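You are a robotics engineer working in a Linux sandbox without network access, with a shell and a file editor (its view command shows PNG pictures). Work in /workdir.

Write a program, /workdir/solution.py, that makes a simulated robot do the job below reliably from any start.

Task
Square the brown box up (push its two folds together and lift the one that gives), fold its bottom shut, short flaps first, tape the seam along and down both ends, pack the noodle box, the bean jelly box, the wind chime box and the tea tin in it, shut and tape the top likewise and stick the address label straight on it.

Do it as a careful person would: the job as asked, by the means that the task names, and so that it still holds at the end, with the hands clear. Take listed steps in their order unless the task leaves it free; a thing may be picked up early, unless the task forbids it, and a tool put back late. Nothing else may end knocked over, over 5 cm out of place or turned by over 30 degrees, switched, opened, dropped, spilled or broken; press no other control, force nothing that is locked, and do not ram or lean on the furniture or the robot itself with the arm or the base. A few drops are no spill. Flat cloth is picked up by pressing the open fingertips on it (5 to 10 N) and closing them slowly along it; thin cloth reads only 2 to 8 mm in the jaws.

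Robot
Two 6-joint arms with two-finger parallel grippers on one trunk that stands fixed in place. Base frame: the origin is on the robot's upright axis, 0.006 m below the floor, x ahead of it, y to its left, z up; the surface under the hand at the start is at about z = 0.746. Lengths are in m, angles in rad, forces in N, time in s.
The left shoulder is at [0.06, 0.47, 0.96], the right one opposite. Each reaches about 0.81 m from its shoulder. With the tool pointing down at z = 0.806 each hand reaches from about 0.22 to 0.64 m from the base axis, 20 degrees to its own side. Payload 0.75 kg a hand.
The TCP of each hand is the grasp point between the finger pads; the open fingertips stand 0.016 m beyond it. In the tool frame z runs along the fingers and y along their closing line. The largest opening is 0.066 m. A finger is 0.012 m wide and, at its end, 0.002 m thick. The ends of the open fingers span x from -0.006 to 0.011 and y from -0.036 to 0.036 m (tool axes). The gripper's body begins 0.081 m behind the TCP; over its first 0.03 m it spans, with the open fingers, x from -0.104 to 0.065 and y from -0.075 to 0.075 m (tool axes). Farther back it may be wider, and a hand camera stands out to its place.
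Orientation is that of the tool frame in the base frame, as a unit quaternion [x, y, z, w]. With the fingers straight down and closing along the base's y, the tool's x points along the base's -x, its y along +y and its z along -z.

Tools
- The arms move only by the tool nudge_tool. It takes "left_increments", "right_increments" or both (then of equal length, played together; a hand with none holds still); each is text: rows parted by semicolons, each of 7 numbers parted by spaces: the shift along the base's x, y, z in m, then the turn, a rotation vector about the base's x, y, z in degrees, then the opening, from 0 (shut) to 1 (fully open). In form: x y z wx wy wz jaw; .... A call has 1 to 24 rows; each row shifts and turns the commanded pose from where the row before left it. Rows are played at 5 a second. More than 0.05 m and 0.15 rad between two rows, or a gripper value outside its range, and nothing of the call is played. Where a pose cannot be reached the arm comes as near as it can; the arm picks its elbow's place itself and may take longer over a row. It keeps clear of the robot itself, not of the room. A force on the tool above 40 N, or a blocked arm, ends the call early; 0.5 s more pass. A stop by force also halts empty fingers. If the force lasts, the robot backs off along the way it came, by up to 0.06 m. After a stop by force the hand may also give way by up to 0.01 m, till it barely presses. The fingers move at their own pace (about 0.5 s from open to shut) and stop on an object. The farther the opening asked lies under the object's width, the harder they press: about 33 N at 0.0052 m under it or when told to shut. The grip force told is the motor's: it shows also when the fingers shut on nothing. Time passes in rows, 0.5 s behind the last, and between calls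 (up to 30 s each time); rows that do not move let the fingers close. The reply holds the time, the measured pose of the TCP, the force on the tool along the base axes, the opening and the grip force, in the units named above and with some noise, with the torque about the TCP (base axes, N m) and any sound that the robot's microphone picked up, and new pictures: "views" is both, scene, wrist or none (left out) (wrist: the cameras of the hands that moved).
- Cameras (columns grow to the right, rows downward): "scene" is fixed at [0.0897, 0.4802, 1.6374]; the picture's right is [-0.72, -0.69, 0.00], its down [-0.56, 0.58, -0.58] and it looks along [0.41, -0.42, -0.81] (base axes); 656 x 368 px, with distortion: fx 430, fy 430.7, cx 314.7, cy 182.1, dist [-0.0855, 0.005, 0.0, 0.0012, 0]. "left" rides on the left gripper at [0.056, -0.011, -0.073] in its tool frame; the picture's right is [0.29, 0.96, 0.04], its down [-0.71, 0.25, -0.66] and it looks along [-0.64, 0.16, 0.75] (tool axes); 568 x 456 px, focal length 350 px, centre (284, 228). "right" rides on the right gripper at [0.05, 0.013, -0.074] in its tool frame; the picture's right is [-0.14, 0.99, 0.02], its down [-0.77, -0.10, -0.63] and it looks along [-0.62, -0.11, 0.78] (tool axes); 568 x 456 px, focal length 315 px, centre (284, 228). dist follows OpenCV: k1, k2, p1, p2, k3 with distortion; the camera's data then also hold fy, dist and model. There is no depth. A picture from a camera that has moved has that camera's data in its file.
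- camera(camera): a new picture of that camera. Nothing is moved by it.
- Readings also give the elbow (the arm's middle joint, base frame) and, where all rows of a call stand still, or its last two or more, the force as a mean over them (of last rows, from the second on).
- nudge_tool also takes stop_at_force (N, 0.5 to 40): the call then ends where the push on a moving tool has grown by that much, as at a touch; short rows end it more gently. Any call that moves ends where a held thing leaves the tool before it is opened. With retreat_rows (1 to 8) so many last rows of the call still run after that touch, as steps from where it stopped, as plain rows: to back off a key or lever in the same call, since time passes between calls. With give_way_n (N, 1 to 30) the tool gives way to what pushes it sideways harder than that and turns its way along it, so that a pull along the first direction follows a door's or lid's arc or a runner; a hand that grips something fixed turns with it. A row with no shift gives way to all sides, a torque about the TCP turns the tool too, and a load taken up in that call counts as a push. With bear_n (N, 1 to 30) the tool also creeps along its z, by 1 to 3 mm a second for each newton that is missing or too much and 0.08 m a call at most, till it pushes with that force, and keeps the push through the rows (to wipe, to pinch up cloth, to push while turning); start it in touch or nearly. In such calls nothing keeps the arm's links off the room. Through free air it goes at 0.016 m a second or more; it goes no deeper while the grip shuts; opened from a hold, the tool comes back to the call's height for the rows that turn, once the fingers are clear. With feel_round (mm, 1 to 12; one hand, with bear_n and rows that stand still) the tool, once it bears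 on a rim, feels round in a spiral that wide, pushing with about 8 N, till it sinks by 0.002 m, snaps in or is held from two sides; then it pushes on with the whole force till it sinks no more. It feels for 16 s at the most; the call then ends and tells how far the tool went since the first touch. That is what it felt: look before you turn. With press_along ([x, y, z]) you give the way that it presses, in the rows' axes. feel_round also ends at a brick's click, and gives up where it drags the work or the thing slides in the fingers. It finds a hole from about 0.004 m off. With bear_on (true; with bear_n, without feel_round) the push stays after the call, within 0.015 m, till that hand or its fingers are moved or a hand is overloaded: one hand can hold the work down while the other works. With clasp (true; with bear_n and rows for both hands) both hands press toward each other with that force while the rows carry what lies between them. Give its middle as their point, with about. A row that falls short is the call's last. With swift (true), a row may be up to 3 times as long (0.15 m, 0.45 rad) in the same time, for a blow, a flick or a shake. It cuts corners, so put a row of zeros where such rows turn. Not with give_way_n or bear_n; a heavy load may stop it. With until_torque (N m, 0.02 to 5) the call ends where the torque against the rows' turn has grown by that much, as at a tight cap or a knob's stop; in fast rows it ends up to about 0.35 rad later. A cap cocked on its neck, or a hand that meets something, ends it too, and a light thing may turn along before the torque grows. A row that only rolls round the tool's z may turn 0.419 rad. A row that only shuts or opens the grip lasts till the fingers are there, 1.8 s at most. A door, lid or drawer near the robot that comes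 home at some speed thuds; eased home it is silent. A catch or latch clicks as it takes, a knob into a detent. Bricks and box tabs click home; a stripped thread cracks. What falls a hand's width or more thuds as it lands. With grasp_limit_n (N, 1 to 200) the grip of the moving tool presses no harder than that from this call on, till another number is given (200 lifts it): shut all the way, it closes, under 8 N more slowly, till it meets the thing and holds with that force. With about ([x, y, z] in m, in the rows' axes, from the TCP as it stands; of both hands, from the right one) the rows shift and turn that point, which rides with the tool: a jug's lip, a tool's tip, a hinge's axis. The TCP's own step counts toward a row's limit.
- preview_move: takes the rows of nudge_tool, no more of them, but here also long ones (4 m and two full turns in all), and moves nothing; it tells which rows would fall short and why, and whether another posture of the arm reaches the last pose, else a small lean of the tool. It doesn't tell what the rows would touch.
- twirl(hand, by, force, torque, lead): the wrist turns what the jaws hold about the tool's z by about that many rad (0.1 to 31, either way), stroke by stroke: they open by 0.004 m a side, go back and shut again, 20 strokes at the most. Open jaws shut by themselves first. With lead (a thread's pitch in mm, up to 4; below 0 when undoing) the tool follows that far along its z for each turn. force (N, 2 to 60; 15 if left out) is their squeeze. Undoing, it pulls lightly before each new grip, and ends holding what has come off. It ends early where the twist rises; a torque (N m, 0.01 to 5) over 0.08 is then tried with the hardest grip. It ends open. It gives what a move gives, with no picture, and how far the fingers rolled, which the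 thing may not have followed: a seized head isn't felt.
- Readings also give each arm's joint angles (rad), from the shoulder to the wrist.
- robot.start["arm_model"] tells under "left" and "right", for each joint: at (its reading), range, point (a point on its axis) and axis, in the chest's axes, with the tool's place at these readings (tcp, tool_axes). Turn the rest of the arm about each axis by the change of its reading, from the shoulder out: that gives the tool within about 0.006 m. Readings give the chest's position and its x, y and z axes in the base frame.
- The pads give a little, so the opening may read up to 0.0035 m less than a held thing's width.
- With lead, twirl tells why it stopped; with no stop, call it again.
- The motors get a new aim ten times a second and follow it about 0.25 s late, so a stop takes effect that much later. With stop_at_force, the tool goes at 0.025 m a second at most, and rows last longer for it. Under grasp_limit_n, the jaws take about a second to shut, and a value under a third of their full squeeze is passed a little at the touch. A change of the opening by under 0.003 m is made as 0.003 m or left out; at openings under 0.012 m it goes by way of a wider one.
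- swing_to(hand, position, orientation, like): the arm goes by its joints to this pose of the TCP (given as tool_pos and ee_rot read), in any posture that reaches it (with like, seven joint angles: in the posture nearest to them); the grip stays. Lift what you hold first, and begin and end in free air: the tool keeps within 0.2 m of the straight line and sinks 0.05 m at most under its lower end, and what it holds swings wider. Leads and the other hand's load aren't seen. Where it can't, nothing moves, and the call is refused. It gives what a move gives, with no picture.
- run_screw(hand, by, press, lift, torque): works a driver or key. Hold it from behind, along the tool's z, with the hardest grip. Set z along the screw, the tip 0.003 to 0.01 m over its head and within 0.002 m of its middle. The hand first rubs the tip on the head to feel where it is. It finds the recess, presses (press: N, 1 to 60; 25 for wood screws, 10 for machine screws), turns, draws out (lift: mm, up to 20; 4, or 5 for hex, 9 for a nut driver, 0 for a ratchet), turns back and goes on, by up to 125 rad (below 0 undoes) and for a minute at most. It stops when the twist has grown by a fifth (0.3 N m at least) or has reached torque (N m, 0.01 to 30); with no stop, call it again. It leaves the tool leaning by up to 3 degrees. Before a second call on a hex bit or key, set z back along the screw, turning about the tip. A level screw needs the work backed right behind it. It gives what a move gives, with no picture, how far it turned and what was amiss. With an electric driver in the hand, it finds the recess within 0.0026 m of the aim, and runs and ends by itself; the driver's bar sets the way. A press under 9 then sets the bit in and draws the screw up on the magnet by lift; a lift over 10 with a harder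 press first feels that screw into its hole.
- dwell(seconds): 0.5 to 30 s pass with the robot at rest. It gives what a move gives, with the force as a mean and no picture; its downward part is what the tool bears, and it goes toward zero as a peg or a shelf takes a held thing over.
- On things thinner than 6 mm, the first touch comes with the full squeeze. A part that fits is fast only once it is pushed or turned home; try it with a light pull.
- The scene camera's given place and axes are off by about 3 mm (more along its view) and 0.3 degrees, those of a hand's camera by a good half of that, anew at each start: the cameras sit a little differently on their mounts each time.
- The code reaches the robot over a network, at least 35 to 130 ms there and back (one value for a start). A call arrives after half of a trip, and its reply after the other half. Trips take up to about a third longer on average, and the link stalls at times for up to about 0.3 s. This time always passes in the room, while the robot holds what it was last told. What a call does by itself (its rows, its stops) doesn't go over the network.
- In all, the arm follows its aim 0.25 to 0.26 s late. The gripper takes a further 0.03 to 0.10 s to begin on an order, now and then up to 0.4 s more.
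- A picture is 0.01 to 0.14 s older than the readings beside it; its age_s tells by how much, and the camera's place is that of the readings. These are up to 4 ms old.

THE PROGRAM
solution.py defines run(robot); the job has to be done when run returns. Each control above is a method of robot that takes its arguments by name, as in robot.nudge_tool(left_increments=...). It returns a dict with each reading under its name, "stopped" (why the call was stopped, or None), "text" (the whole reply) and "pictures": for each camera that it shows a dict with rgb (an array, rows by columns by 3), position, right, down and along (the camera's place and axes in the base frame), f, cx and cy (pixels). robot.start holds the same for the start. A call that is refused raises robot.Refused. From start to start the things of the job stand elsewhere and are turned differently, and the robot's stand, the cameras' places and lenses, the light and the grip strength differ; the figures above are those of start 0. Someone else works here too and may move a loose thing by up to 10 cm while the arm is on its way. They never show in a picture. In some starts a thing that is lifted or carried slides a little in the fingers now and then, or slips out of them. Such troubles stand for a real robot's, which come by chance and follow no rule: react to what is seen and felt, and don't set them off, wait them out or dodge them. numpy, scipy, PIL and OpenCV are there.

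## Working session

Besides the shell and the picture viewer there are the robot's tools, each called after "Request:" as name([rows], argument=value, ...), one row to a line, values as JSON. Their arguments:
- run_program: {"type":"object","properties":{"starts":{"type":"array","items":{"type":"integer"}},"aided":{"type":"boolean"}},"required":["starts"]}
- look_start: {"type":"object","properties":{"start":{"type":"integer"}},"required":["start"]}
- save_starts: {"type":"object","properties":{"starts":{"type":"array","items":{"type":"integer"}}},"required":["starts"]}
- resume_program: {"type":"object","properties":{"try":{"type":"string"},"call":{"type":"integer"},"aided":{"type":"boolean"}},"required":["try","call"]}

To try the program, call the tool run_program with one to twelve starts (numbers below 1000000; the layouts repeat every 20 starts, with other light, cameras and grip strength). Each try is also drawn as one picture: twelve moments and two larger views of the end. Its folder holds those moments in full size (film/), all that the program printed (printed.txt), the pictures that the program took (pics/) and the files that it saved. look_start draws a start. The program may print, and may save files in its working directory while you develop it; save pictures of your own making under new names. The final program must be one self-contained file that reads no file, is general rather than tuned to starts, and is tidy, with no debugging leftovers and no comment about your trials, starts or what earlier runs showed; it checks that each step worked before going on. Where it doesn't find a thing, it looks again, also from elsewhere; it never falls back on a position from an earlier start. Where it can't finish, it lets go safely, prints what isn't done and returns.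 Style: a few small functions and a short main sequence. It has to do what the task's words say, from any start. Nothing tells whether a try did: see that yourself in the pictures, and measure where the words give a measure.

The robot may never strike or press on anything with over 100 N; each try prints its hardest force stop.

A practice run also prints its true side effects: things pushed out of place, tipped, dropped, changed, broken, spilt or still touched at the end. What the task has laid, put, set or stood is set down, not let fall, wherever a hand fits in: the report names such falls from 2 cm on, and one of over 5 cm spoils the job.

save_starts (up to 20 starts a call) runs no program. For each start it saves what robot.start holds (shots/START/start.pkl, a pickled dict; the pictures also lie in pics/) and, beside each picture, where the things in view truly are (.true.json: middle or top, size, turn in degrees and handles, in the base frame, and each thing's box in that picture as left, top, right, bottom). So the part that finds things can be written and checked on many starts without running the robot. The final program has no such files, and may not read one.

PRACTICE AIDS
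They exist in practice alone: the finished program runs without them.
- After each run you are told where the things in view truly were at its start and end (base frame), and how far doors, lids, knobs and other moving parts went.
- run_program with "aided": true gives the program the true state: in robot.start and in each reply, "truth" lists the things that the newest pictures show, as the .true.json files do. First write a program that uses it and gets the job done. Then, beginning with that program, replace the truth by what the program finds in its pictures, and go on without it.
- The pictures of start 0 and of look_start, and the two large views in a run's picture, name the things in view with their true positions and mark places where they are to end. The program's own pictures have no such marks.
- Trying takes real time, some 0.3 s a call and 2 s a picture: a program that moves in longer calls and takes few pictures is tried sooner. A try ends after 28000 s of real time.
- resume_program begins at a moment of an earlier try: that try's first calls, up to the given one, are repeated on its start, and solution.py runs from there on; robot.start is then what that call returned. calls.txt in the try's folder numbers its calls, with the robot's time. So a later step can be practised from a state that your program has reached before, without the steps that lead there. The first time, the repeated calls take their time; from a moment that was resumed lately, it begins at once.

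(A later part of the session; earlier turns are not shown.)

```bash
cd /workdir; cat src/e_bench.py src/f_hands.py
```

```text
# ---------------------------------------------------------------- looking

CEILING = 0.085  # nothing loose stands higher on the table; the hands travel above it
DEPTH = 0.47  # of the part of the table that is worked on
SPOTS = {"left": [(0.43, 0.0), (0.35, 0.3), (0.58, 0.3), (0.42, 0.48)], "right": [(0.43, -0.06), (0.33, -0.33), (0.52, -0.42)]}


def slight(change):
    return pose(change[:3], rot(change[3:]))


class Bench(Motion):
    """The robot with what it knows of the table and of the things on it."""

    def __init__(self, robot):
        super().__init__(robot)
        self.table = shift(0.3, 0, 0.746)  # a pose on its front edge, with x inward
        self.clutter = np.zeros((1, 3))  # places where the table was not seen to be bare
        self.box, self.things = None, {}
        self.scene_camera = Block(camera_pose(robot.start["pictures"]["scene"]), vec(0.12, 0.06, 0.06))
        self.scene_error, self.greys = BASE, {}

    def room(self):
        """The robot's platform, the scene camera and the back of the table."""
        return [span(BASE, (-0.4, -0.6, 0), (0.17, 0.6, 0.83)), self.scene_camera,
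                span(self.table, (DEPTH + 0.02, -1, 0), (1, 1, 0.3))]

    def top(self, height=0.0):
        return span(self.table, (0, -1, -0.3), (1, 1, height))

    def loose(self, but=None):
        return [block for kind, thing in self.things.items() if kind is not but for block in thing.blocks()]

    def carton(self):
        return self.box.blocks() if self.box else []

    def headroom(self, T):
        """How far a hand at T has to rise to be above all that is around it, with what it holds."""
        near = [block for block in self.carton() if block.gaps(T[None, :3, 3]) < 0.15]
        return max(max(block.corners[:, 2].max() for block in near + [self.top(CEILING)]) + 0.07 - T[2, 3], 0.04)

    def reach(self, arm, plan):
        """Bring the hand to the first pose of a plan."""
        if plan.cost > 2:
            raise Trouble(f"the {arm.name} hand has no room or no reach")
        arm.opening = arm.opening if arm.cargo else plan.opening
        self.travel(arm, plan.q, self.room() + self.carton() + [self.top(CEILING)])

    def snap(self, arm=None):
        """A picture by a hand's camera or by the scene camera."""
        name = arm.name if arm else "scene"
        self.wait(0.5)
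        view = View(self.robot.camera(camera=name)["pictures"][name], self.arms, arm)
        view.correct(self.scene_error)
        self.greys[name] = (self.greys.get(name, [np.ones((1, 3))]) + [view.table_grey(self.table[2, 3])])[:10]
        view.white = np.median(np.vstack(self.greys[name]), axis=0)
        return view

    def look(self, arm, target, side=0, elevation=55, distance=0.33, roll=0):
        """A picture of a point, taken about so far round from the arm's own direction and so steeply."""
        def way_of(opening, aside, steeper, farther):
            bearing = np.degrees(np.arctan2(*(target - arm.shoulder)[1::-1])) + (side + aside) * arm.sign
            gaze = (turn(Z, bearing) @ turn(Y, elevation + steeper))[:3, 0]
            eye = pointing(target - (distance + farther) * gaze, gaze, np.cross(Z, gaze)) @ turn(Z, roll * arm.sign)
            return [eye @ inv(pointing(arm.camera[:3, 3], (0.005, 0, 0.03) - arm.camera[:3, 3], Y))]

        other = self.other(arm)
        blocks = self.room() + self.carton() + [self.top(CEILING + 0.02)] + other.blocks(other.q)
        self.reach(arm, arm.choose(way_of, blocks, opening=[OPEN], aside=(0, 15, -15, 30, -30), steeper=(0, -8, 8, -16),
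                                   farther=(0, 0.04, 0.08)))
        return self.snap(arm)

    def scan(self):
        """Pictures of the whole table."""
        views = []
        for arm in self.free_arms():
            views += [self.look(arm, vec(*spot, self.table[2, 3]), 0, 62, 0.43) for spot in SPOTS[arm.name]]
            self.park(arm)
        return views + [self.snap()]

    def park(self, arm):
        self.reach(arm, Plan(0, PARKED, None, OPEN, None))

    def calibrate(self, views):
        """Find the flat box, and learn from pictures of it how far off the joints' readings and the cameras are."""
        flat = span(shift(0, 0, self.table[2, 3]), (-0.195, -0.13, 0), (0.195, 0.13, 0.01))
        x, y, yaw = search(views, [(flat, BROWN)], [view.hidden() for view in views], range(-180, 0, 4))[0]
        close = []
        for arm in self.arms:
            for side, elevation, roll in ((45, 55, -30), (0, 45, -90), (0, 52, 0), (-45, 55, 30), (0, 45, 90)):
                close.append(self.look(arm, vec(x, y, flat.T[2, 3]), side, elevation, 0.36, roll))
            self.park(arm)
        close.append(self.snap())

        def blocks_of(values):
            self.scene_error = slight(values[4:10])
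            for arm, errors in zip(self.arms, values[10:].reshape(2, 12)):
                arm.offset, arm.mount_error = errors[:6], slight(errors[6:])
            for view in close:
                view.correct(self.scene_error)
            return lying_carton(*values[:4], 2).blocks()

        per_arm = [0.025, 0.004, 0.004, 0.05, 0.03, 0.04, 0.0015, 0.0015, 0.0025, 0.003, 0.003, 0.003]
        doubt = vec(0.02, 0.02, 0.012, 5, 0.003, 0.003, 0.005, 0.005, 0.005, 0.005, *per_arm * 2)
        result = fit(close, blocks_of, vec(x, y, self.table[2, 3], yaw, *[0] * 30), doubt, BROWN,
                     [view.hidden() for view in close], (70, 40, 20, 8, 4, 2))
        blocks_of(result.values)
        for view in views:
            view.correct(self.scene_error)
        self.box, self.table = lying_carton(*result.values[:4], 2), shift(self.table[0, 3], 0, result.values[2])
        return result

    def find_edge(self, views):
        """Find the table's front edge, before which the floor shows dark."""
        seen = from_above(views, dark, [view.hidden() for view in views], self.table[2, 3])
        darkness = np.nansum(seen - 0.5, 0) / (np.isfinite(seen).sum(0) + 0.5) * (np.abs(MAP[..., 1]) < 0.42)
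        yaws, depths = np.arange(-15, 16), np.arange(0, 0.5, MAP_CELL)
        before = np.cumsum([np.histogram(MAP @ turn(Z, yaw)[:3, 0], depths, weights=darkness)[0] for yaw in yaws], axis=1)
        i, j = np.unravel_index(before.argmax(), before.shape)
        self.table = turn(Z, yaws[i]) @ shift(depths[j + 1], 0, self.table[2, 3])

    def locate(self, kind, views, near=None):
        """The likeliest place of a thing in the views, and the share of its outline that agrees with it."""
        inward = apply(inv(self.table), MAP)[..., 0]
        allowed = (0 < inward) & (inward < DEPTH)
        if near:
            allowed &= np.linalg.norm(MAP[..., :2] - near.T[:2, 3], axis=2) < 0.15
        marks = [(block.moved(shift(0, 0, self.table[2, 3])), colour) for block, colour in kind.marks]
        places = search(views, marks, [view.hidden() for view in views], kind.yaws, allowed)
        return max((self.refine(Thing(kind, level(x, y, self.table[2, 3], yaw), kind.size), views) for x, y, yaw in places),
                   key=lambda found: found[1])

    def refine(self, thing, views, size_doubt=0.05, reaches=(16, 10, 5, 3, 2)):
        def thing_of(values):
            return Thing(kind, level(*values[:2], thing.T[2, 3], values[2]), values[3:])

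        kind = thing.kind
        result = fit(views, lambda values: thing_of(values).body(),
                     vec(*thing.T[:2, 3], yaw_of(thing.T), *thing.size), vec(0.015, 0.015, 15, *kind.size * size_doubt),
                     kind.colour, [view.hidden() for view in views], reaches, kind.merged)
        return thing_of(result.values), result.share

    def find(self, kind):
        """Look closely at a thing: where it was, then from other sides, then wherever a scan shows it."""
        for sides in ((-25, 25), (50, 0), (-25, 25), (-50, 0)):
            old = self.things[kind]
            arm = self.nearest_arm(old.T)
            views = [self.look(arm, old.T[:3, 3] + 0.03 * Z, side, 58, 0.3) for side in sides]
            self.things[kind], share = self.locate(kind, views, old)
            if share > 0.62:
                return self.things[kind]
            self.things[kind] = self.locate(kind, self.scan())[0] if sides[0] > 0 else old
        raise Trouble(f"the {kind.name} is not to be found")

    def free_arms(self):
        return [arm for arm in self.arms if not (arm.busy or arm.cargo)]

    def nearest_arm(self, T):
        return min(self.free_arms(), key=lambda arm: norm(T[:3, 3] - arm.shoulder))

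    def find_box(self, corner=0.1, flaps=0.1):
        """Look at the box, which is about as expected, from both sides. The arguments tell how unsure its angles are."""
        def box_of(values):
            T = shift(*values[:2], 0) @ pose(old.T[:3, 3]) @ turn(Z, values[2]) @ pose(0, old.T[:3, :3])
            return Carton(T, old.corner + values[3], old.upper + values[4:8], old.lower + values[8:]).resting(self.table[2, 3])

        old, views = self.box, []
        for side, elevation in ((0, 45), (25, 35), (-25, 55)):
            views += [self.look(arm, old.T[:3, 3], side, elevation, 0.38) for arm in self.free_arms()] + [self.snap()]
            result = fit(views, lambda values: box_of(values).blocks(), np.zeros(12),
                         vec(0.02, 0.02, 8, corner, *[flaps] * 4, *[3] * 4), either(BROWN, ORANGE),
                         [view.hidden(self.loose()) for view in views], (40, 24, 12, 6, 3, 2))
            if result.share > 0.7:
                self.box = box_of(result.values)
                return self.box
        raise Trouble("the box is not as it should be")

    def survey(self):
        """Find the table and everything on it."""
        for arm in self.arms:
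            self.swing(arm, PARKED)
        for _ in range(3):
            views = self.scan()
            if self.calibrate(views).share > 0.7:
                break
        else:
            raise Trouble("the flat box is not to be found")
        self.find_edge(views)
        for kind in (*GOODS, GUN, LABEL):
            self.things[kind], share = self.locate(kind, views)
            if share < 0.5:
                self.find(kind)
        bare = from_above(views, lambda view: not_dark(view) * (view.tint[1] < 0.12), [view.hidden() for view in views], self.table[2, 3])
        cells = MAP[np.nan_to_num(bare).max(0) < 0.5] + self.table[2, 3] * Z
        self.clutter = cells[np.min([block.gaps(cells) for block in self.loose() + self.carton()], axis=0) > 0.04]


# ---------------------------------------------------------------- taking and putting things

ABOVE = CEILING + 0.03


class Missed(Trouble):
    """A thing was not where the hand went for it, or did not stay in the fingers."""


def raised(T, height):
    return shift(0, 0, height) @ T


def hold_on(thing, spin):
    """The level frame at the place where the fingertips take a thing."""
    return thing.T @ shift(thing.kind.hold(thing.size)) @ turn(Z, spin)


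def grasp(hold, pitch, along=0, roll=0):
    return tip_at(hold @ turn(X, roll), (-along, 0, 0), (sin(pitch), 0, -cos(pitch)), Y)


def over(arm, T, height):
    """The pose so high over T; near the end of its reach the hand leans back there."""
    tip = pose((T @ TIP)[:3, 3])
    lean = np.interp(norm(apply(raised(T, height), -HAND * Z) - arm.shoulder), (0.51, 0.58), (0, 16))
    return raised(tip @ turn(unit(np.cross(tip[:3, 3] - arm.shoulder, Z)), lean) @ inv(tip) @ T, height)


def take(bench, arm, kind, plan):
    """Check from close by that a thing is still there, and shut the fingers on it."""
    if not bench.other(arm).busy:
        bench.park(bench.other(arm))
    bench.reach(arm, plan)
    thing, (spin, pitch, along, roll) = bench.things[kind], (plan.choice.get(name, 0) for name in ("spin", "pitch", "along", "roll"))
    bench.go(arm, raised(grasp(hold_on(thing, spin), pitch, along, roll), 0.045))
    bench.settle(arm)
    seen, share = bench.refine(thing, [bench.snap(arm)], 0.001, (30, 16, 8, 4, 3))
    if share < 0.4 or max(apart(seen.T, thing.T) / (0.012, 0.12)) > 1:
        raise Missed(f"the {kind.name} has moved")
    T = grasp(hold_on(seen, spin), pitch, along, roll)
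    bench.go(arm, raised(T, 0.032), speed=0.05)
    bench.settle(arm)
    bench.go(arm, T, speed=0.04)
    bench.grip([arm], 0, kind.force)
    squarely = spin if kind is TIN else round(spin / 90) * 90
    arm.carry(seen.moved(inv(grasp(hold_on(seen, squarely), pitch, along))))
    if abs(arm.width - np.ptp(arm.cargo[-1].corners[:, 1])) > 0.006:
        raise Missed(f"the fingers did not shut well on the {kind.name}")
    bench.things[kind] = seen


def check_hold(bench, arm):
    """See how a thing sits in the fingers, since it may have slid or sagged in them."""
    def held(values):
        return arm.held.moved(TIP @ slight(values) @ inv(TIP))

    view, kind = bench.snap(arm), arm.held.kind
    result = max((fit([view], lambda values: held(values).moved(arm.at).body(), vec(0, 0, 0, 0, sag, 0),
                      vec(0.006, 0.001, 0.003, 0.01, 0.1, 0.01), kind.colour, [view.cover([]) > 0], (40, 20, 10, 5, 3), kind.merged)
                  for sag in (0, -0.2, -0.45, 0.2)), key=lambda result: result.share)
    if result.share < 0.3:
        raise Missed(f"the {kind.name} does not sit well in the fingers")
    arm.carry(held(result.values))


def release(bench, arm, T, opening):
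    """Let go of what the hand holds, which has come to rest with the tool at T."""
    bench.grip([arm], opening)
    bench.things[arm.held.kind] = arm.held.moved(T).lying()
    arm.carry()


def let_go(bench, arm):
    """Open the hand and lift it clear."""
    arm.carry()
    if arm.lost:
        bench.swing(arm, arm.q)
    bench.grip([arm], min(arm.width + 0.012, OPEN))
    bench.go(arm, raised(arm.aim, bench.headroom(arm.aim)))


def again(bench, attempt, *arguments):
    """Make an attempt at handling a thing, and make it anew where the thing was missed."""
    for last in (False, False, False, True):
        try:
            return attempt(bench, *arguments)
        except Missed:
            if last:
                raise
            let_go(bench, min(bench.arms, key=lambda arm: (not arm.cargo, arm.at[2, 3])))


def way_to_move(bench, thing, moves):
    """The arm and the best plan for moving a thing. Each move is a function from its hold to where that may go."""
    def way_of(opening, spin, pitch, along, roll, move):
        here, there = grasp(hold_on(thing, spin), pitch, along, roll), grasp(move(hold_on(thing, spin)), pitch, along)
        return [over(arm, here, ABOVE), here, over(arm, there, bench.headroom(there)), raised(there, 0.04), there]

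    kind, arm = thing.kind, bench.nearest_arm(thing.T)
    beside = [block for block in bench.loose(kind) if not bench.box.holds(block)]
    return arm, arm.choose(way_of, bench.room() + beside, bench.carton() + bench.loose() + [bench.top()], (2,),
                           opening=kind.openings(thing.size), spin=kind.spins, pitch=kind.pitches,
                           along=np.arange(0, thing.size[0] / 2 - 0.025, 0.03)[:2] if kind in (NOODLES, JELLY) else [0], roll=(0, 12, -12), move=moves)


def transfer(bench, kind, arm, plan):
    take(bench, arm, kind, plan)
    bench.go(arm, raised(arm.aim, 0.035), plan.way[0], speed=0.05)
    bench.reach(arm, plan._replace(q=arm.effort(plan.way[2:])[1], cost=0))
    bench.go(arm, plan.way[3], speed=0.07)
    bench.settle(arm)
    bench.go(arm, raised(plan.way[4], -0.003), speed=0.03)
    release(bench, arm, plan.way[4], min(plan.opening, arm.width + 0.012))
    bench.go(arm, plan.way[3], plan.way[2], speed=0.07)


def obstacles(bench, kind):
    """What a thing that is set down on the table has to keep away from."""
    return bench.loose(kind) + bench.carton() + bench.room() + [span(bench.table, (-1, -1, -1), (-0.01, 1, 1))]


def set_aside(bench, kind, points):
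    """Move a thing to the nearest free place that is out of the way of a hand that is to pass through the points."""
    thing, others = bench.find(kind), obstacles(bench, kind)
    own = np.vstack([block.skin for block in thing.blocks()])
    avoided = np.vstack([points[points[:, 2] < own[:, 2].max() + 0.01], bench.clutter])
    steps = [vec(cos(bearing), sin(bearing), 0) * length for bearing in range(0, 360, 15) for length in np.arange(0.02, 0.25, 0.015)]
    steps.sort(key=lambda step: norm(step) - 20 * min(clearance(avoided - step, thing.blocks()) + 0.01,
                                                      clearance(own + step, others), 0.022))
    transfer(bench, kind, *way_to_move(bench, thing, [shift(step).dot for step in steps[:3]]))


def bring_to_hand(bench, kind, reserved):
    """Move a thing that lies awkwardly to where there is room round it and it points to the arm."""
    def drawback(T):
        room = Block(T @ shift(0, 0, 0.085), vec(thing.size[0], 0.1, 0.17))
        gap = min(clearance(room.skin, others, 0.05), clearance(bench.clutter, [room], 0.05) + 0.04)
        return 0.1 * abs(norm(T[:2, 3] - shoulder) - 0.4) - gap

    thing = bench.find(kind)
    shoulder, others = bench.nearest_arm(thing.T).shoulder[:2], obstacles(bench, kind) + reserved
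    places = [level(*shoulder, bench.table[2, 3], -np.sign(shoulder[1]) * bearing) @ level(out, 0, 0, yaw)
              for bearing in range(0, 50, 4) for out in np.arange(0.3, 0.48, 0.025) for yaw in (0, -30, 30)]
    moves = [lambda hold, T=T: T @ shift(thing.kind.hold(thing.size)) for T in sorted(places, key=drawback)[:4]]
    transfer(bench, thing.kind, *way_to_move(bench, thing, moves))


def prepare(bench, hands, stages, **ranges):
    """Bring the hands to the first of some stages; hands[arm](arm, *stage, **choice) is the pose of each at a stage.

    For each hand the choice from the ranges is made that suits all stages best, and things that are in the way even
    so are first set aside. The result is a function that takes the hands on through stages, in step.
    """
    def best(arm, blocks):
        return arm.choose(lambda opening, **choice: [hands[arm](arm, *stage, **choice) for stage in stages],
                          bench.room() + blocks, [bench.top()], **ranges)

    def advance(further, speed=0.07):
        bench.move({arm: [hands[arm](arm, *stage, **choices[arm]) for stage in further] for arm in hands}, speed)

    for arm in hands:
        if best(arm, bench.loose()).cost > 0.6:
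            plan = best(arm, bench.things[LABEL].blocks())
            points = np.vstack([arm.hand_points(T, plan.opening) for T in plan.way])
            for kind, thing in bench.things.items():
                if kind is not LABEL and clearance(points, thing.blocks()) < 0.006:
                    again(bench, set_aside, kind, points)
    choices = {}
    for arm in hands:
        plan = best(arm, bench.loose())
        bench.reach(arm, plan)
        choices[arm] = {name: value for name, value in plan.choice.items() if name != "opening"}
    return advance
```

```bash
cd /workdir; cat src/g_box.py
```

```text
# ---------------------------------------------------------------- squaring, turning and folding the box

END, SIDE, TOP = HALF[0] + CARD, HALF[1] + CARD, HINGE[1] + CARD  # the outside of the shut box, from its middle
ACROSS = -90  # the yaw at which each hand has one end of the box before it
ASTRIDE = 0.046  # the opening of a hand that holds both long flaps down
KEPT = 0.55  # the share of a bend that a crease keeps
ASLANT = -37  # the yaw at which the right hand can go all along the seam


def left_fold(bench):
    """The frame on the table under the left fold of the lying box, with x toward the right fold."""
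    x, y, _ = apply(bench.box.wall(3), (0, -HALF[0], 0))
    return level(x, y, bench.table[2, 3], yaw_of(bench.box.T))


def to_right_fold(corner):
    return 2 * vec(HALF[0] + HALF[1] * cos(corner), 0, HALF[1] * sin(corner))


def find_tube(bench, ground, corner):
    """Find the box that should lie with its left fold on that frame, and tell its corner angle."""
    x, y, _ = apply(ground, to_right_fold(corner) / 2)
    bench.box = lying_carton(x, y, ground[2, 3], yaw_of(ground), corner)
    return bench.find_box(corner=15).corner


def push_folds(bench, aim_up):
    """Push the folds together and lift the right one. It lies a little off the table and is met aim_up above its underside."""
    def on_fold(arm, corner, force, out=0, up=0, *, along, first_lean, back):
        lean = np.interp(corner, (flat + 8, flat + 15, 85), (first_lean, 35, 30 - 15 * arm.sign))
        up += np.interp(corner, (flat, flat + 8), (aim_up, 0.012) if arm.sign > 0 else (0, 0.01))
        point = to_right_fold(corner) * (arm.sign > 0) + (arm.sign * (out - 0.001), along, up)
        tool = tip_at(slid(corner) @ shift(point) @ turn(X, back), (0, 0, 0), (-arm.sign * sin(lean), 0, -cos(lean)), -arm.sign * Y)
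        return arm.pressing(tool @ shift(0.005, 0, 0), -force * arm.sign * ground[:3, :3] @ unit(to_right_fold(corner)))

    def slid(corner):
        return ground @ shift(drift * (cos(flat) - cos(corner)))

    ground, flat = left_fold(bench), max(bench.box.corner, 2)
    drift = vec(0.145, work_spot(bench)[0] - bench.box.T[0, 3], 0)
    approach = [(flat, 0, 0.011, ABOVE), (flat, 0, 0.011, 0.032)]
    squeeze = [(flat, 0, 0.011), (flat, 6), (flat + 8, 7), (flat + 15, 8), (flat + 17, 15)]
    lift = [(corner, max(11 - corner / 8, 3)) for corner in np.linspace(flat + 24, 80, 9)]
    leave = [(80, 0, 0.02, 0.005), (80, 0, 0.04, 0.04), (80, 0, 0.04, ABOVE)]
    advance = prepare(bench, dict.fromkeys(bench.arms, on_fold), approach + squeeze + lift + leave, opening=[0.04, 0],
                      along=(0, -0.015, 0.015), first_lean=(15, 8, 0), back=(0, 15, 30, 45))
    advance(approach)
    advance(squeeze, 0.03)
    advance(lift, 0.05)
    bench.wait(8)
    advance(leave, 0.04)
    return find_tube(bench, slid(80), 48)


def overbend(bench, farthest):
    """Take the right fold between the fingertips and bring it well past square, since the card springs back."""
    def as_stop(arm, corner, out, force, away, back):
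        foot = ground @ shift(-0.005 - out / 3, 0, 0.004) @ turn(X, back)
        return tip_at(foot, (0, 0, 0), (1, 0, -1.05), -Z) @ shift(0, 0, -out - away)

    def on_fold(arm, corner, out, force, away, back):
        slope = max(corner / 2, 20)
        point = to_right_fold(corner) + CARD * Z + (out - inset * cos(slope) + CARD * sin(slope)) * vec(cos(slope), 0, sin(slope))
        tool = tip_at(ground, point, (-cos(slope), 0, -sin(slope)), arm.sign * Z)
        return arm.pressing(tool, ground[:3, :3] @ vec(-0.4, 0, -1) * force)

    def width(corner):
        return 2 * (inset * sin(corner / 2) + CARD * cos(corner / 2))

    ground, first, inset = left_fold(bench), bench.box.corner, 0.026
    approach = [(first, 0.06, 0, 0.14), (first, 0.02, 0, 0), (first, 0, 0, 0)]
    bend = [(corner, 0, np.interp(corner, (60, 85), (2, 7)), 0) for corner in np.linspace(first, 88, 5)]
    bend += [(corner, 0, 7, 0.19) for corner in np.linspace(88, farthest, 5)]
    unbend = [(corner, 0, 2, 0.19) for corner in np.linspace(farthest, 90, 5)] + [(90, 0.05, 0, 0.14)]
    advance = prepare(bench, {bench.left: as_stop, bench.right: on_fold}, approach + bend + unbend, opening=[0], back=(0, 12, 24))
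    bench.grip([bench.right], width(first) + 0.012)
    advance(approach, 0.05)
    for stage in bend:
        bench.right.opening = width(stage[0])
        advance([stage], 0.06)
    bench.wait(10)
    advance(unbend, 0.05)
    return find_tube(bench, ground, 90)


def square_up(bench):
    for aim_up in (0.001, -0.001, 0.003, -0.003, 0.002):
        if push_folds(bench, aim_up) > 28:
            break
    farthest = 130
    for _ in range(4):
        lack = 90 - overbend(bench, farthest)
        if lack < 3:
            return
        farthest += min(lack * 1.2, 12)
    raise Trouble("the box does not come square")


def work_spot(bench):
    """The place nearest to the robot where the box can be turned round on the table."""
    def drawback(spot):
        return norm(spot - wanted) + 4 * (0.165 - clearance(vec(*spot, bench.table[2, 3] + 0.02)[None], bench.loose(), 0.165))

    wanted = vec(max(0.42, bench.table[0, 3] + 0.135), -0.025)
    return min((wanted + (x, y) for x in np.arange(0, 0.04, 0.01) for y in np.arange(-0.06, 0.06, 0.01)), key=drawback)


def on_work_spot(bench, yaw):
    return bench.box.at(level(*work_spot(bench), 0, yaw)).resting(bench.table[2, 3])


def under_way(bench, last, lift):
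    """The box on its way to being like the given one."""
    box = bench.box
    return [Carton(blend(box.T, last.T, t), box.corner, box.upper + t * (last.upper - box.upper),
                   box.lower).resting(bench.table[2, 3] + lift) for t in np.linspace(0, 1, 8)]


def roll_box(bench, last):
    """Lift the box by its ends and roll its near side up. The fingertips hold only while they stand square to the card."""
    def on_end(arm, carton, gap, up, slant):
        point = arm.sign * (END + 0.001 + gap) * X + upward * (0, 0.035, 0.036 - 0.028 * sin(slant))
        back = upward * (0, sin(slant), cos(slant))
        tool = tip_at(carton.T, point, -arm.sign * X - 0.09 * back, np.cross(arm.sign * X, back))
        return raised(tool, up) if gap else arm.pressing(tool, -9 * arm.sign * carton.T[:3, 0])

    first = bench.box
    upward = np.round(first.T[2, :3] + last.T[2, :3])
    stages = [(first, 0.03, 0.07), (first, 0.018, 0), *[(first, 0, 0)] * 3, *((box, 0, 0) for box in under_way(bench, last, 0.024)),
              (last, 0, 0), (last, 0, 0), (last, 0.012, 0), (last, 0.025, 0.09)]
    prepare(bench, dict.fromkeys(bench.arms, on_end), stages, opening=[0.056], slant=(0, 25, 50, 75))(stages)
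    bench.box = last
    bench.find_box(corner=3, flaps=3)


def take_by_flaps(bench, flaps, last, lift=0.0):
    """Pinch a flap with each hand named, and bring the box and these flaps to where they are in the given box."""
    def on_edge(arm, box, out, lean, along, spin):
        point = (CARD / 2, along, FLAP - 0.022 + out)
        return tip_at(box.hinge(flaps[arm]), point, (0, -arm.sign * sin(lean), -cos(lean)), spin * X)

    first = bench.box
    rested = Carton(last.T, last.corner, first.upper + KEPT * (last.upper - first.upper), last.lower)
    carry = [(box, 0) for box in under_way(bench, last, lift) + [last]]
    advance = prepare(bench, dict.fromkeys(flaps, on_edge), [(first, 0.045)] + carry + [(rested, 0.045)], opening=[0.04],
                      lean=(40, 50, 30, 60), along=(0, 0.03, -0.03), spin=(1, -1))
    advance([(first, 0)], 0.04)
    bench.grip(flaps, 0)
    advance(carry, 0.06)
    bench.wait(6)
    advance([(rested, 0)], 0.06)
    bench.grip(flaps, 0.03)
    advance([(rested, 0.045)], 0.05)
    bench.box = rested
    bench.find_box(corner=2, flaps=6)


def swivel(bench, last):
    """Turn the shut box on the table, with the open fingers astride two opposite corners."""
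    def on_corner(arm, box, gap, up, lean, back):
        corner = box.T @ level(arm.sign * END, -arm.sign * SIDE, TOP - 0.026 + up, 45 + 90 * arm.sign)
        return tip_at(corner @ shift(0.027 - gap, 0, 0) @ turn(X, -arm.sign * back), (0, 0, 0), (sin(lean), 0, -cos(lean)), Y)

    first = bench.box
    stages = [(first, 0.02, 0.07), (first, 0.014, 0), *((box, 0, 0) for box in under_way(bench, last, 0)), (last, 0.014, 0), (last, 0.02, 0.07)]
    prepare(bench, dict.fromkeys(bench.arms, on_corner), stages, opening=[OPEN], lean=(25, 35), back=(0, 12, 24))(stages)
    bench.box = last
    bench.find_box()


def flip(bench):
    """Turn the box over onto its shut end."""
    x, y = work_spot(bench)
    swivel(bench, on_work_spot(bench, ACROSS + 5))
    roll_box(bench, bench.box.at(level(x + 0.04, y, 0, ACROSS) @ turn(X, -90)).resting(bench.table[2, 3]))
    bench.box = Carton(bench.box.T @ turn(X, 180), 90, lower=bench.box.upper)
    upright = on_work_spot(bench, ACROSS)
    upright.upper[SHORT] = -70
    take_by_flaps(bench, {bench.left: 2, bench.right: 0}, upright, 0.015)
    take_by_flaps(bench, {bench.right: 3}, on_work_spot(bench, ASLANT))


def flap_point(angle, face, depth, off):
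    """Where the fingertips are when they push a flap in to that angle, in the frame of the rim under it.

    They lie so deep behind the flap's edge: along the flap, or along their own face where that leans farther in.
    """
    lean = max(angle, face)
    return (FLAP * vec(-sin(angle), 0, cos(angle)) - depth * vec(-sin(lean), 0, cos(lean))
            + (CARD + off) * vec(cos(lean), 0, sin(lean)))


def on_flap(arm, tool, wall, angle, force):
    """The aim for a hand that is to hold a flap at that angle against its spring."""
    return arm.pressing(tool, -force * wall[:3, :3] @ vec(cos(angle), 0, sin(angle)))


def from_behind(wall, arm, angle, off, aside=0.0):
    """The pose of a hand that stands behind a flap, pushes it in with both fingers and meanwhile slides aside."""
    lean = np.interp(angle, (-40, 0, 30, 130, 160), (20, 38, 38, 25, 18))
    point = flap_point(angle, 20 - lean, np.interp(angle, (90, 150), (0.024, 0.036)), off + 0.002)
    tool = tip_at(wall, point + aside * ramp(angle, 18, 62) * Y, (-sin(lean), 0, -cos(lean)), -Y)
    return on_flap(arm, tool, wall, angle, 0 if off else 4)


def from_beside(wall, arm, angle, off, lean=45, spin=1, roll=32, last_roll=0, width=ASTRIDE, along=(0.012, 0.012)):
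    """The pose of a hand that leans along a flap, has it between the fingers and draws it in with the hinder one."""
    roll = np.interp(angle, (-40, 0, 55, 90), (last_roll, roll, roll, last_roll))
    finger = wall @ shift(flap_point(angle, -roll, 0.023, off + 0.002) + np.interp(angle, (40, 80), along) * Y) @ turn(Y, roll)
    tool = tip_at(finger, (-width / 2, 0, 0), (0, -sin(lean), -cos(lean)), spin * np.sign(lean) * X)
    return on_flap(arm, tool, wall, angle, 0 if off else 6)


def sweep(first, last, off=0.0):
    return [(angle, off) for angle in np.linspace(first, last, int(abs(last - first) / 12) + 2)]


def fold_short_flaps(bench):
    """Bend the short flaps of the empty box so far in that they stay level."""
    for overbend in (148, 153, 158):
        hands = {bench.left: partial(from_behind, bench.box.rim(2)), bench.right: partial(from_behind, bench.box.rim(0))}
        advance = prepare(bench, hands, [(-5, 0.03)] + sweep(-5, overbend), opening=[OPEN])
        advance(sweep(-5, overbend))
        bench.wait(9)
        advance(sweep(overbend, 60, 0.001) + [(50, 0.04)])
        bench.box.upper[SHORT] = 90
        if bench.find_box(corner=3, flaps=8).upper[SHORT].min() > 75:
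            return
    raise Trouble("the short flaps do not stay down")


def on_long_flaps(bench):
    return {bench.left: partial(from_beside, bench.box.rim(1)), bench.right: partial(from_behind, bench.box.rim(3), aside=0.055)}


def fold_long_flaps(bench):
    """Fold both long flaps together, and leave the left hand astride the seam."""
    hands = on_long_flaps(bench)
    advance = prepare(bench, hands, [(0, 0.012)] + sweep(-8, 90), opening=[ASTRIDE])
    advance(sweep(-8, 90))
    hold_seam(bench)


def hold_seam(bench):
    """Let the left hand, which has come to stand astride the seam, take over both long flaps."""
    hold_down(bench, from_beside(bench.box.rim(1), bench.left, 90, 1e-6))
    bench.box.upper[:] = 90
    bench.go(bench.right, raised(bench.right.aim @ shift(0, 0, -0.04), 0.02))
    bench.find_box(corner=2, flaps=3)


def hold_down(bench, T):
    """Bear on the shut flaps with the left hand, which should meet them at T."""
    arm = bench.left
    bench.go(arm, arm.pressing(T, -13 * Z), speed=0.04)
    arm.busy = True
    print("hold", (inv(bench.box.T) @ arm.at @ TIP - inv(bench.box.T) @ T @ TIP)[:3, 3])
    if abs((arm.at @ TIP - T @ TIP)[2, 3]) > 0.009:
        raise Trouble("the flaps do not lie level")


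def spread_flaps(bench):
    """Bend the long flaps outward, to make room for the hands."""
    hands = {arm: partial(from_beside, bench.box.rim(k) @ level(CARD, 0, 0, 180), along=(0, 0)) for arm, k in zip(bench.arms, LONG)}
    advance = prepare(bench, hands, [(0, 0.012)] + sweep(-8, 90), opening=[ASTRIDE], lean=(-25, -15, -35), roll=(-10, -20, 0))
    advance(sweep(-8, 90))
    bench.wait(8)
    advance(sweep(90, 35, 0.001))
    bench.box.upper[LONG] = -90 * KEPT
    if bench.find_box(flaps=8).upper.max() > -20:
        raise Trouble("the flaps do not stay open")


def places_in_box(bench, thing):
    """The flat boxes go one on the other at the near side, and the small things beside them.

    A thing comes down on one edge, a little tilted, which gives the hand more room or more reach.
    """
    def move(hold, half_turn):
        return bench.box.T @ shift(x, y, floor + thing.size[1] / 2 * sin(abs(tilt))) @ turn(Z, yaw) @ turn(X, -tilt) \
            @ turn(Z, half_turn) @ shift(thing.kind.hold(thing.size))

    side = bench.nearest_arm(thing.T).sign
    x, y, yaw, tilt = {NOODLES: (0.004, -0.025, 0, 12), JELLY: (0.004, -0.025, 0, 8), CHIME: (side * 0.033, 0.04, 90, 3 - 3 * side),
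                       TIN: (side * 0.052, 0.04, 90, 3 - 3 * side)}[thing.kind]
    floor = -HINGE[0] + (bench.things[NOODLES].size[2] if thing.kind is JELLY else 0)
    return [partial(move, half_turn=half_turn) for half_turn in (0, 180)]


def lay_out_goods(bench):
    """While the box is still flat, move the goods that could hardly be got at once it stands open."""
    flat, opened = bench.box, Carton(level(*work_spot(bench), bench.table[2, 3] + TOP, ASLANT), 90, (-38, -50) * 2, (90,) * 4)
    for kind in GOODS:
        bench.box = opened
        _, plan = way_to_move(bench, bench.things[kind], places_in_box(bench, bench.things[kind]))
        bench.box = flat
        if plan.cost > 1.3:
            again(bench, bring_to_hand, kind, opened.blocks())


def pack(bench, kind):
    for last in (False, True):
        thing = bench.find(kind)
        arm, plan = way_to_move(bench, thing, places_in_box(bench, thing))
        if plan.cost < 1.6 or last:
            break
        bring_to_hand(bench, kind, [])
    transfer(bench, kind, arm, plan)
    bench.things[kind], share = bench.refine(bench.things[kind], [bench.snap(arm), bench.snap()], 0.001)


def span_short_flaps(bench):
    """Fold the short flaps of the full box, and leave the left hand spanning the gap between them."""
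    box, left, right = bench.box, bench.left, bench.right
    hands = {left: partial(from_beside, box.rim(2), lean=-10, spin=-1, last_roll=18, width=OPEN, along=(-0.012, -0.045)),
             right: partial(from_beside, box.rim(0), lean=-35, roll=10, width=OPEN, along=(0.012, -0.03))}
    first = box.upper[SHORT].mean()
    advance = prepare(bench, hands, [(first, 0.02)] + sweep(first - 8, 99), opening=[OPEN])
    advance(sweep(first - 8, 99))
    bench.wait(5)
    spanning = shift(0.041 * box.T[:3, 0]) @ hands[left](left, 99, 1e-6)
    bench.go(left, left.pressing(spanning, -3 * Z), left.pressing(raised(spanning, -0.012), -9 * Z), speed=0.04)
    left.busy, box.upper[SHORT] = True, 90
    bench.go(right, raised(right.aim @ shift(0, 0, -0.05), 0.03), speed=0.06)


def shut_top(bench):
    """Fold the short flaps, then one long flap after the other; one hand always holds the box down."""
    box, left, right = bench.box, bench.left, bench.right
    span_short_flaps(bench)
    for arm, k in ((right, 3), (left, 1)):
        stages = sweep(box.upper[k] - 8, 90)
        prepare(bench, {arm: on_long_flaps(bench)[arm]}, [(box.upper[k], 0.015)] + stages, opening=[ASTRIDE])(stages)
        box.upper[k] = 90
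        if arm is right:
            bench.go(right, right.pressing(right.aim, -9 * Z), speed=0.04)
            bench.go(left, raised(left.aim, 0.09), speed=0.06)
    hold_seam(bench)
```

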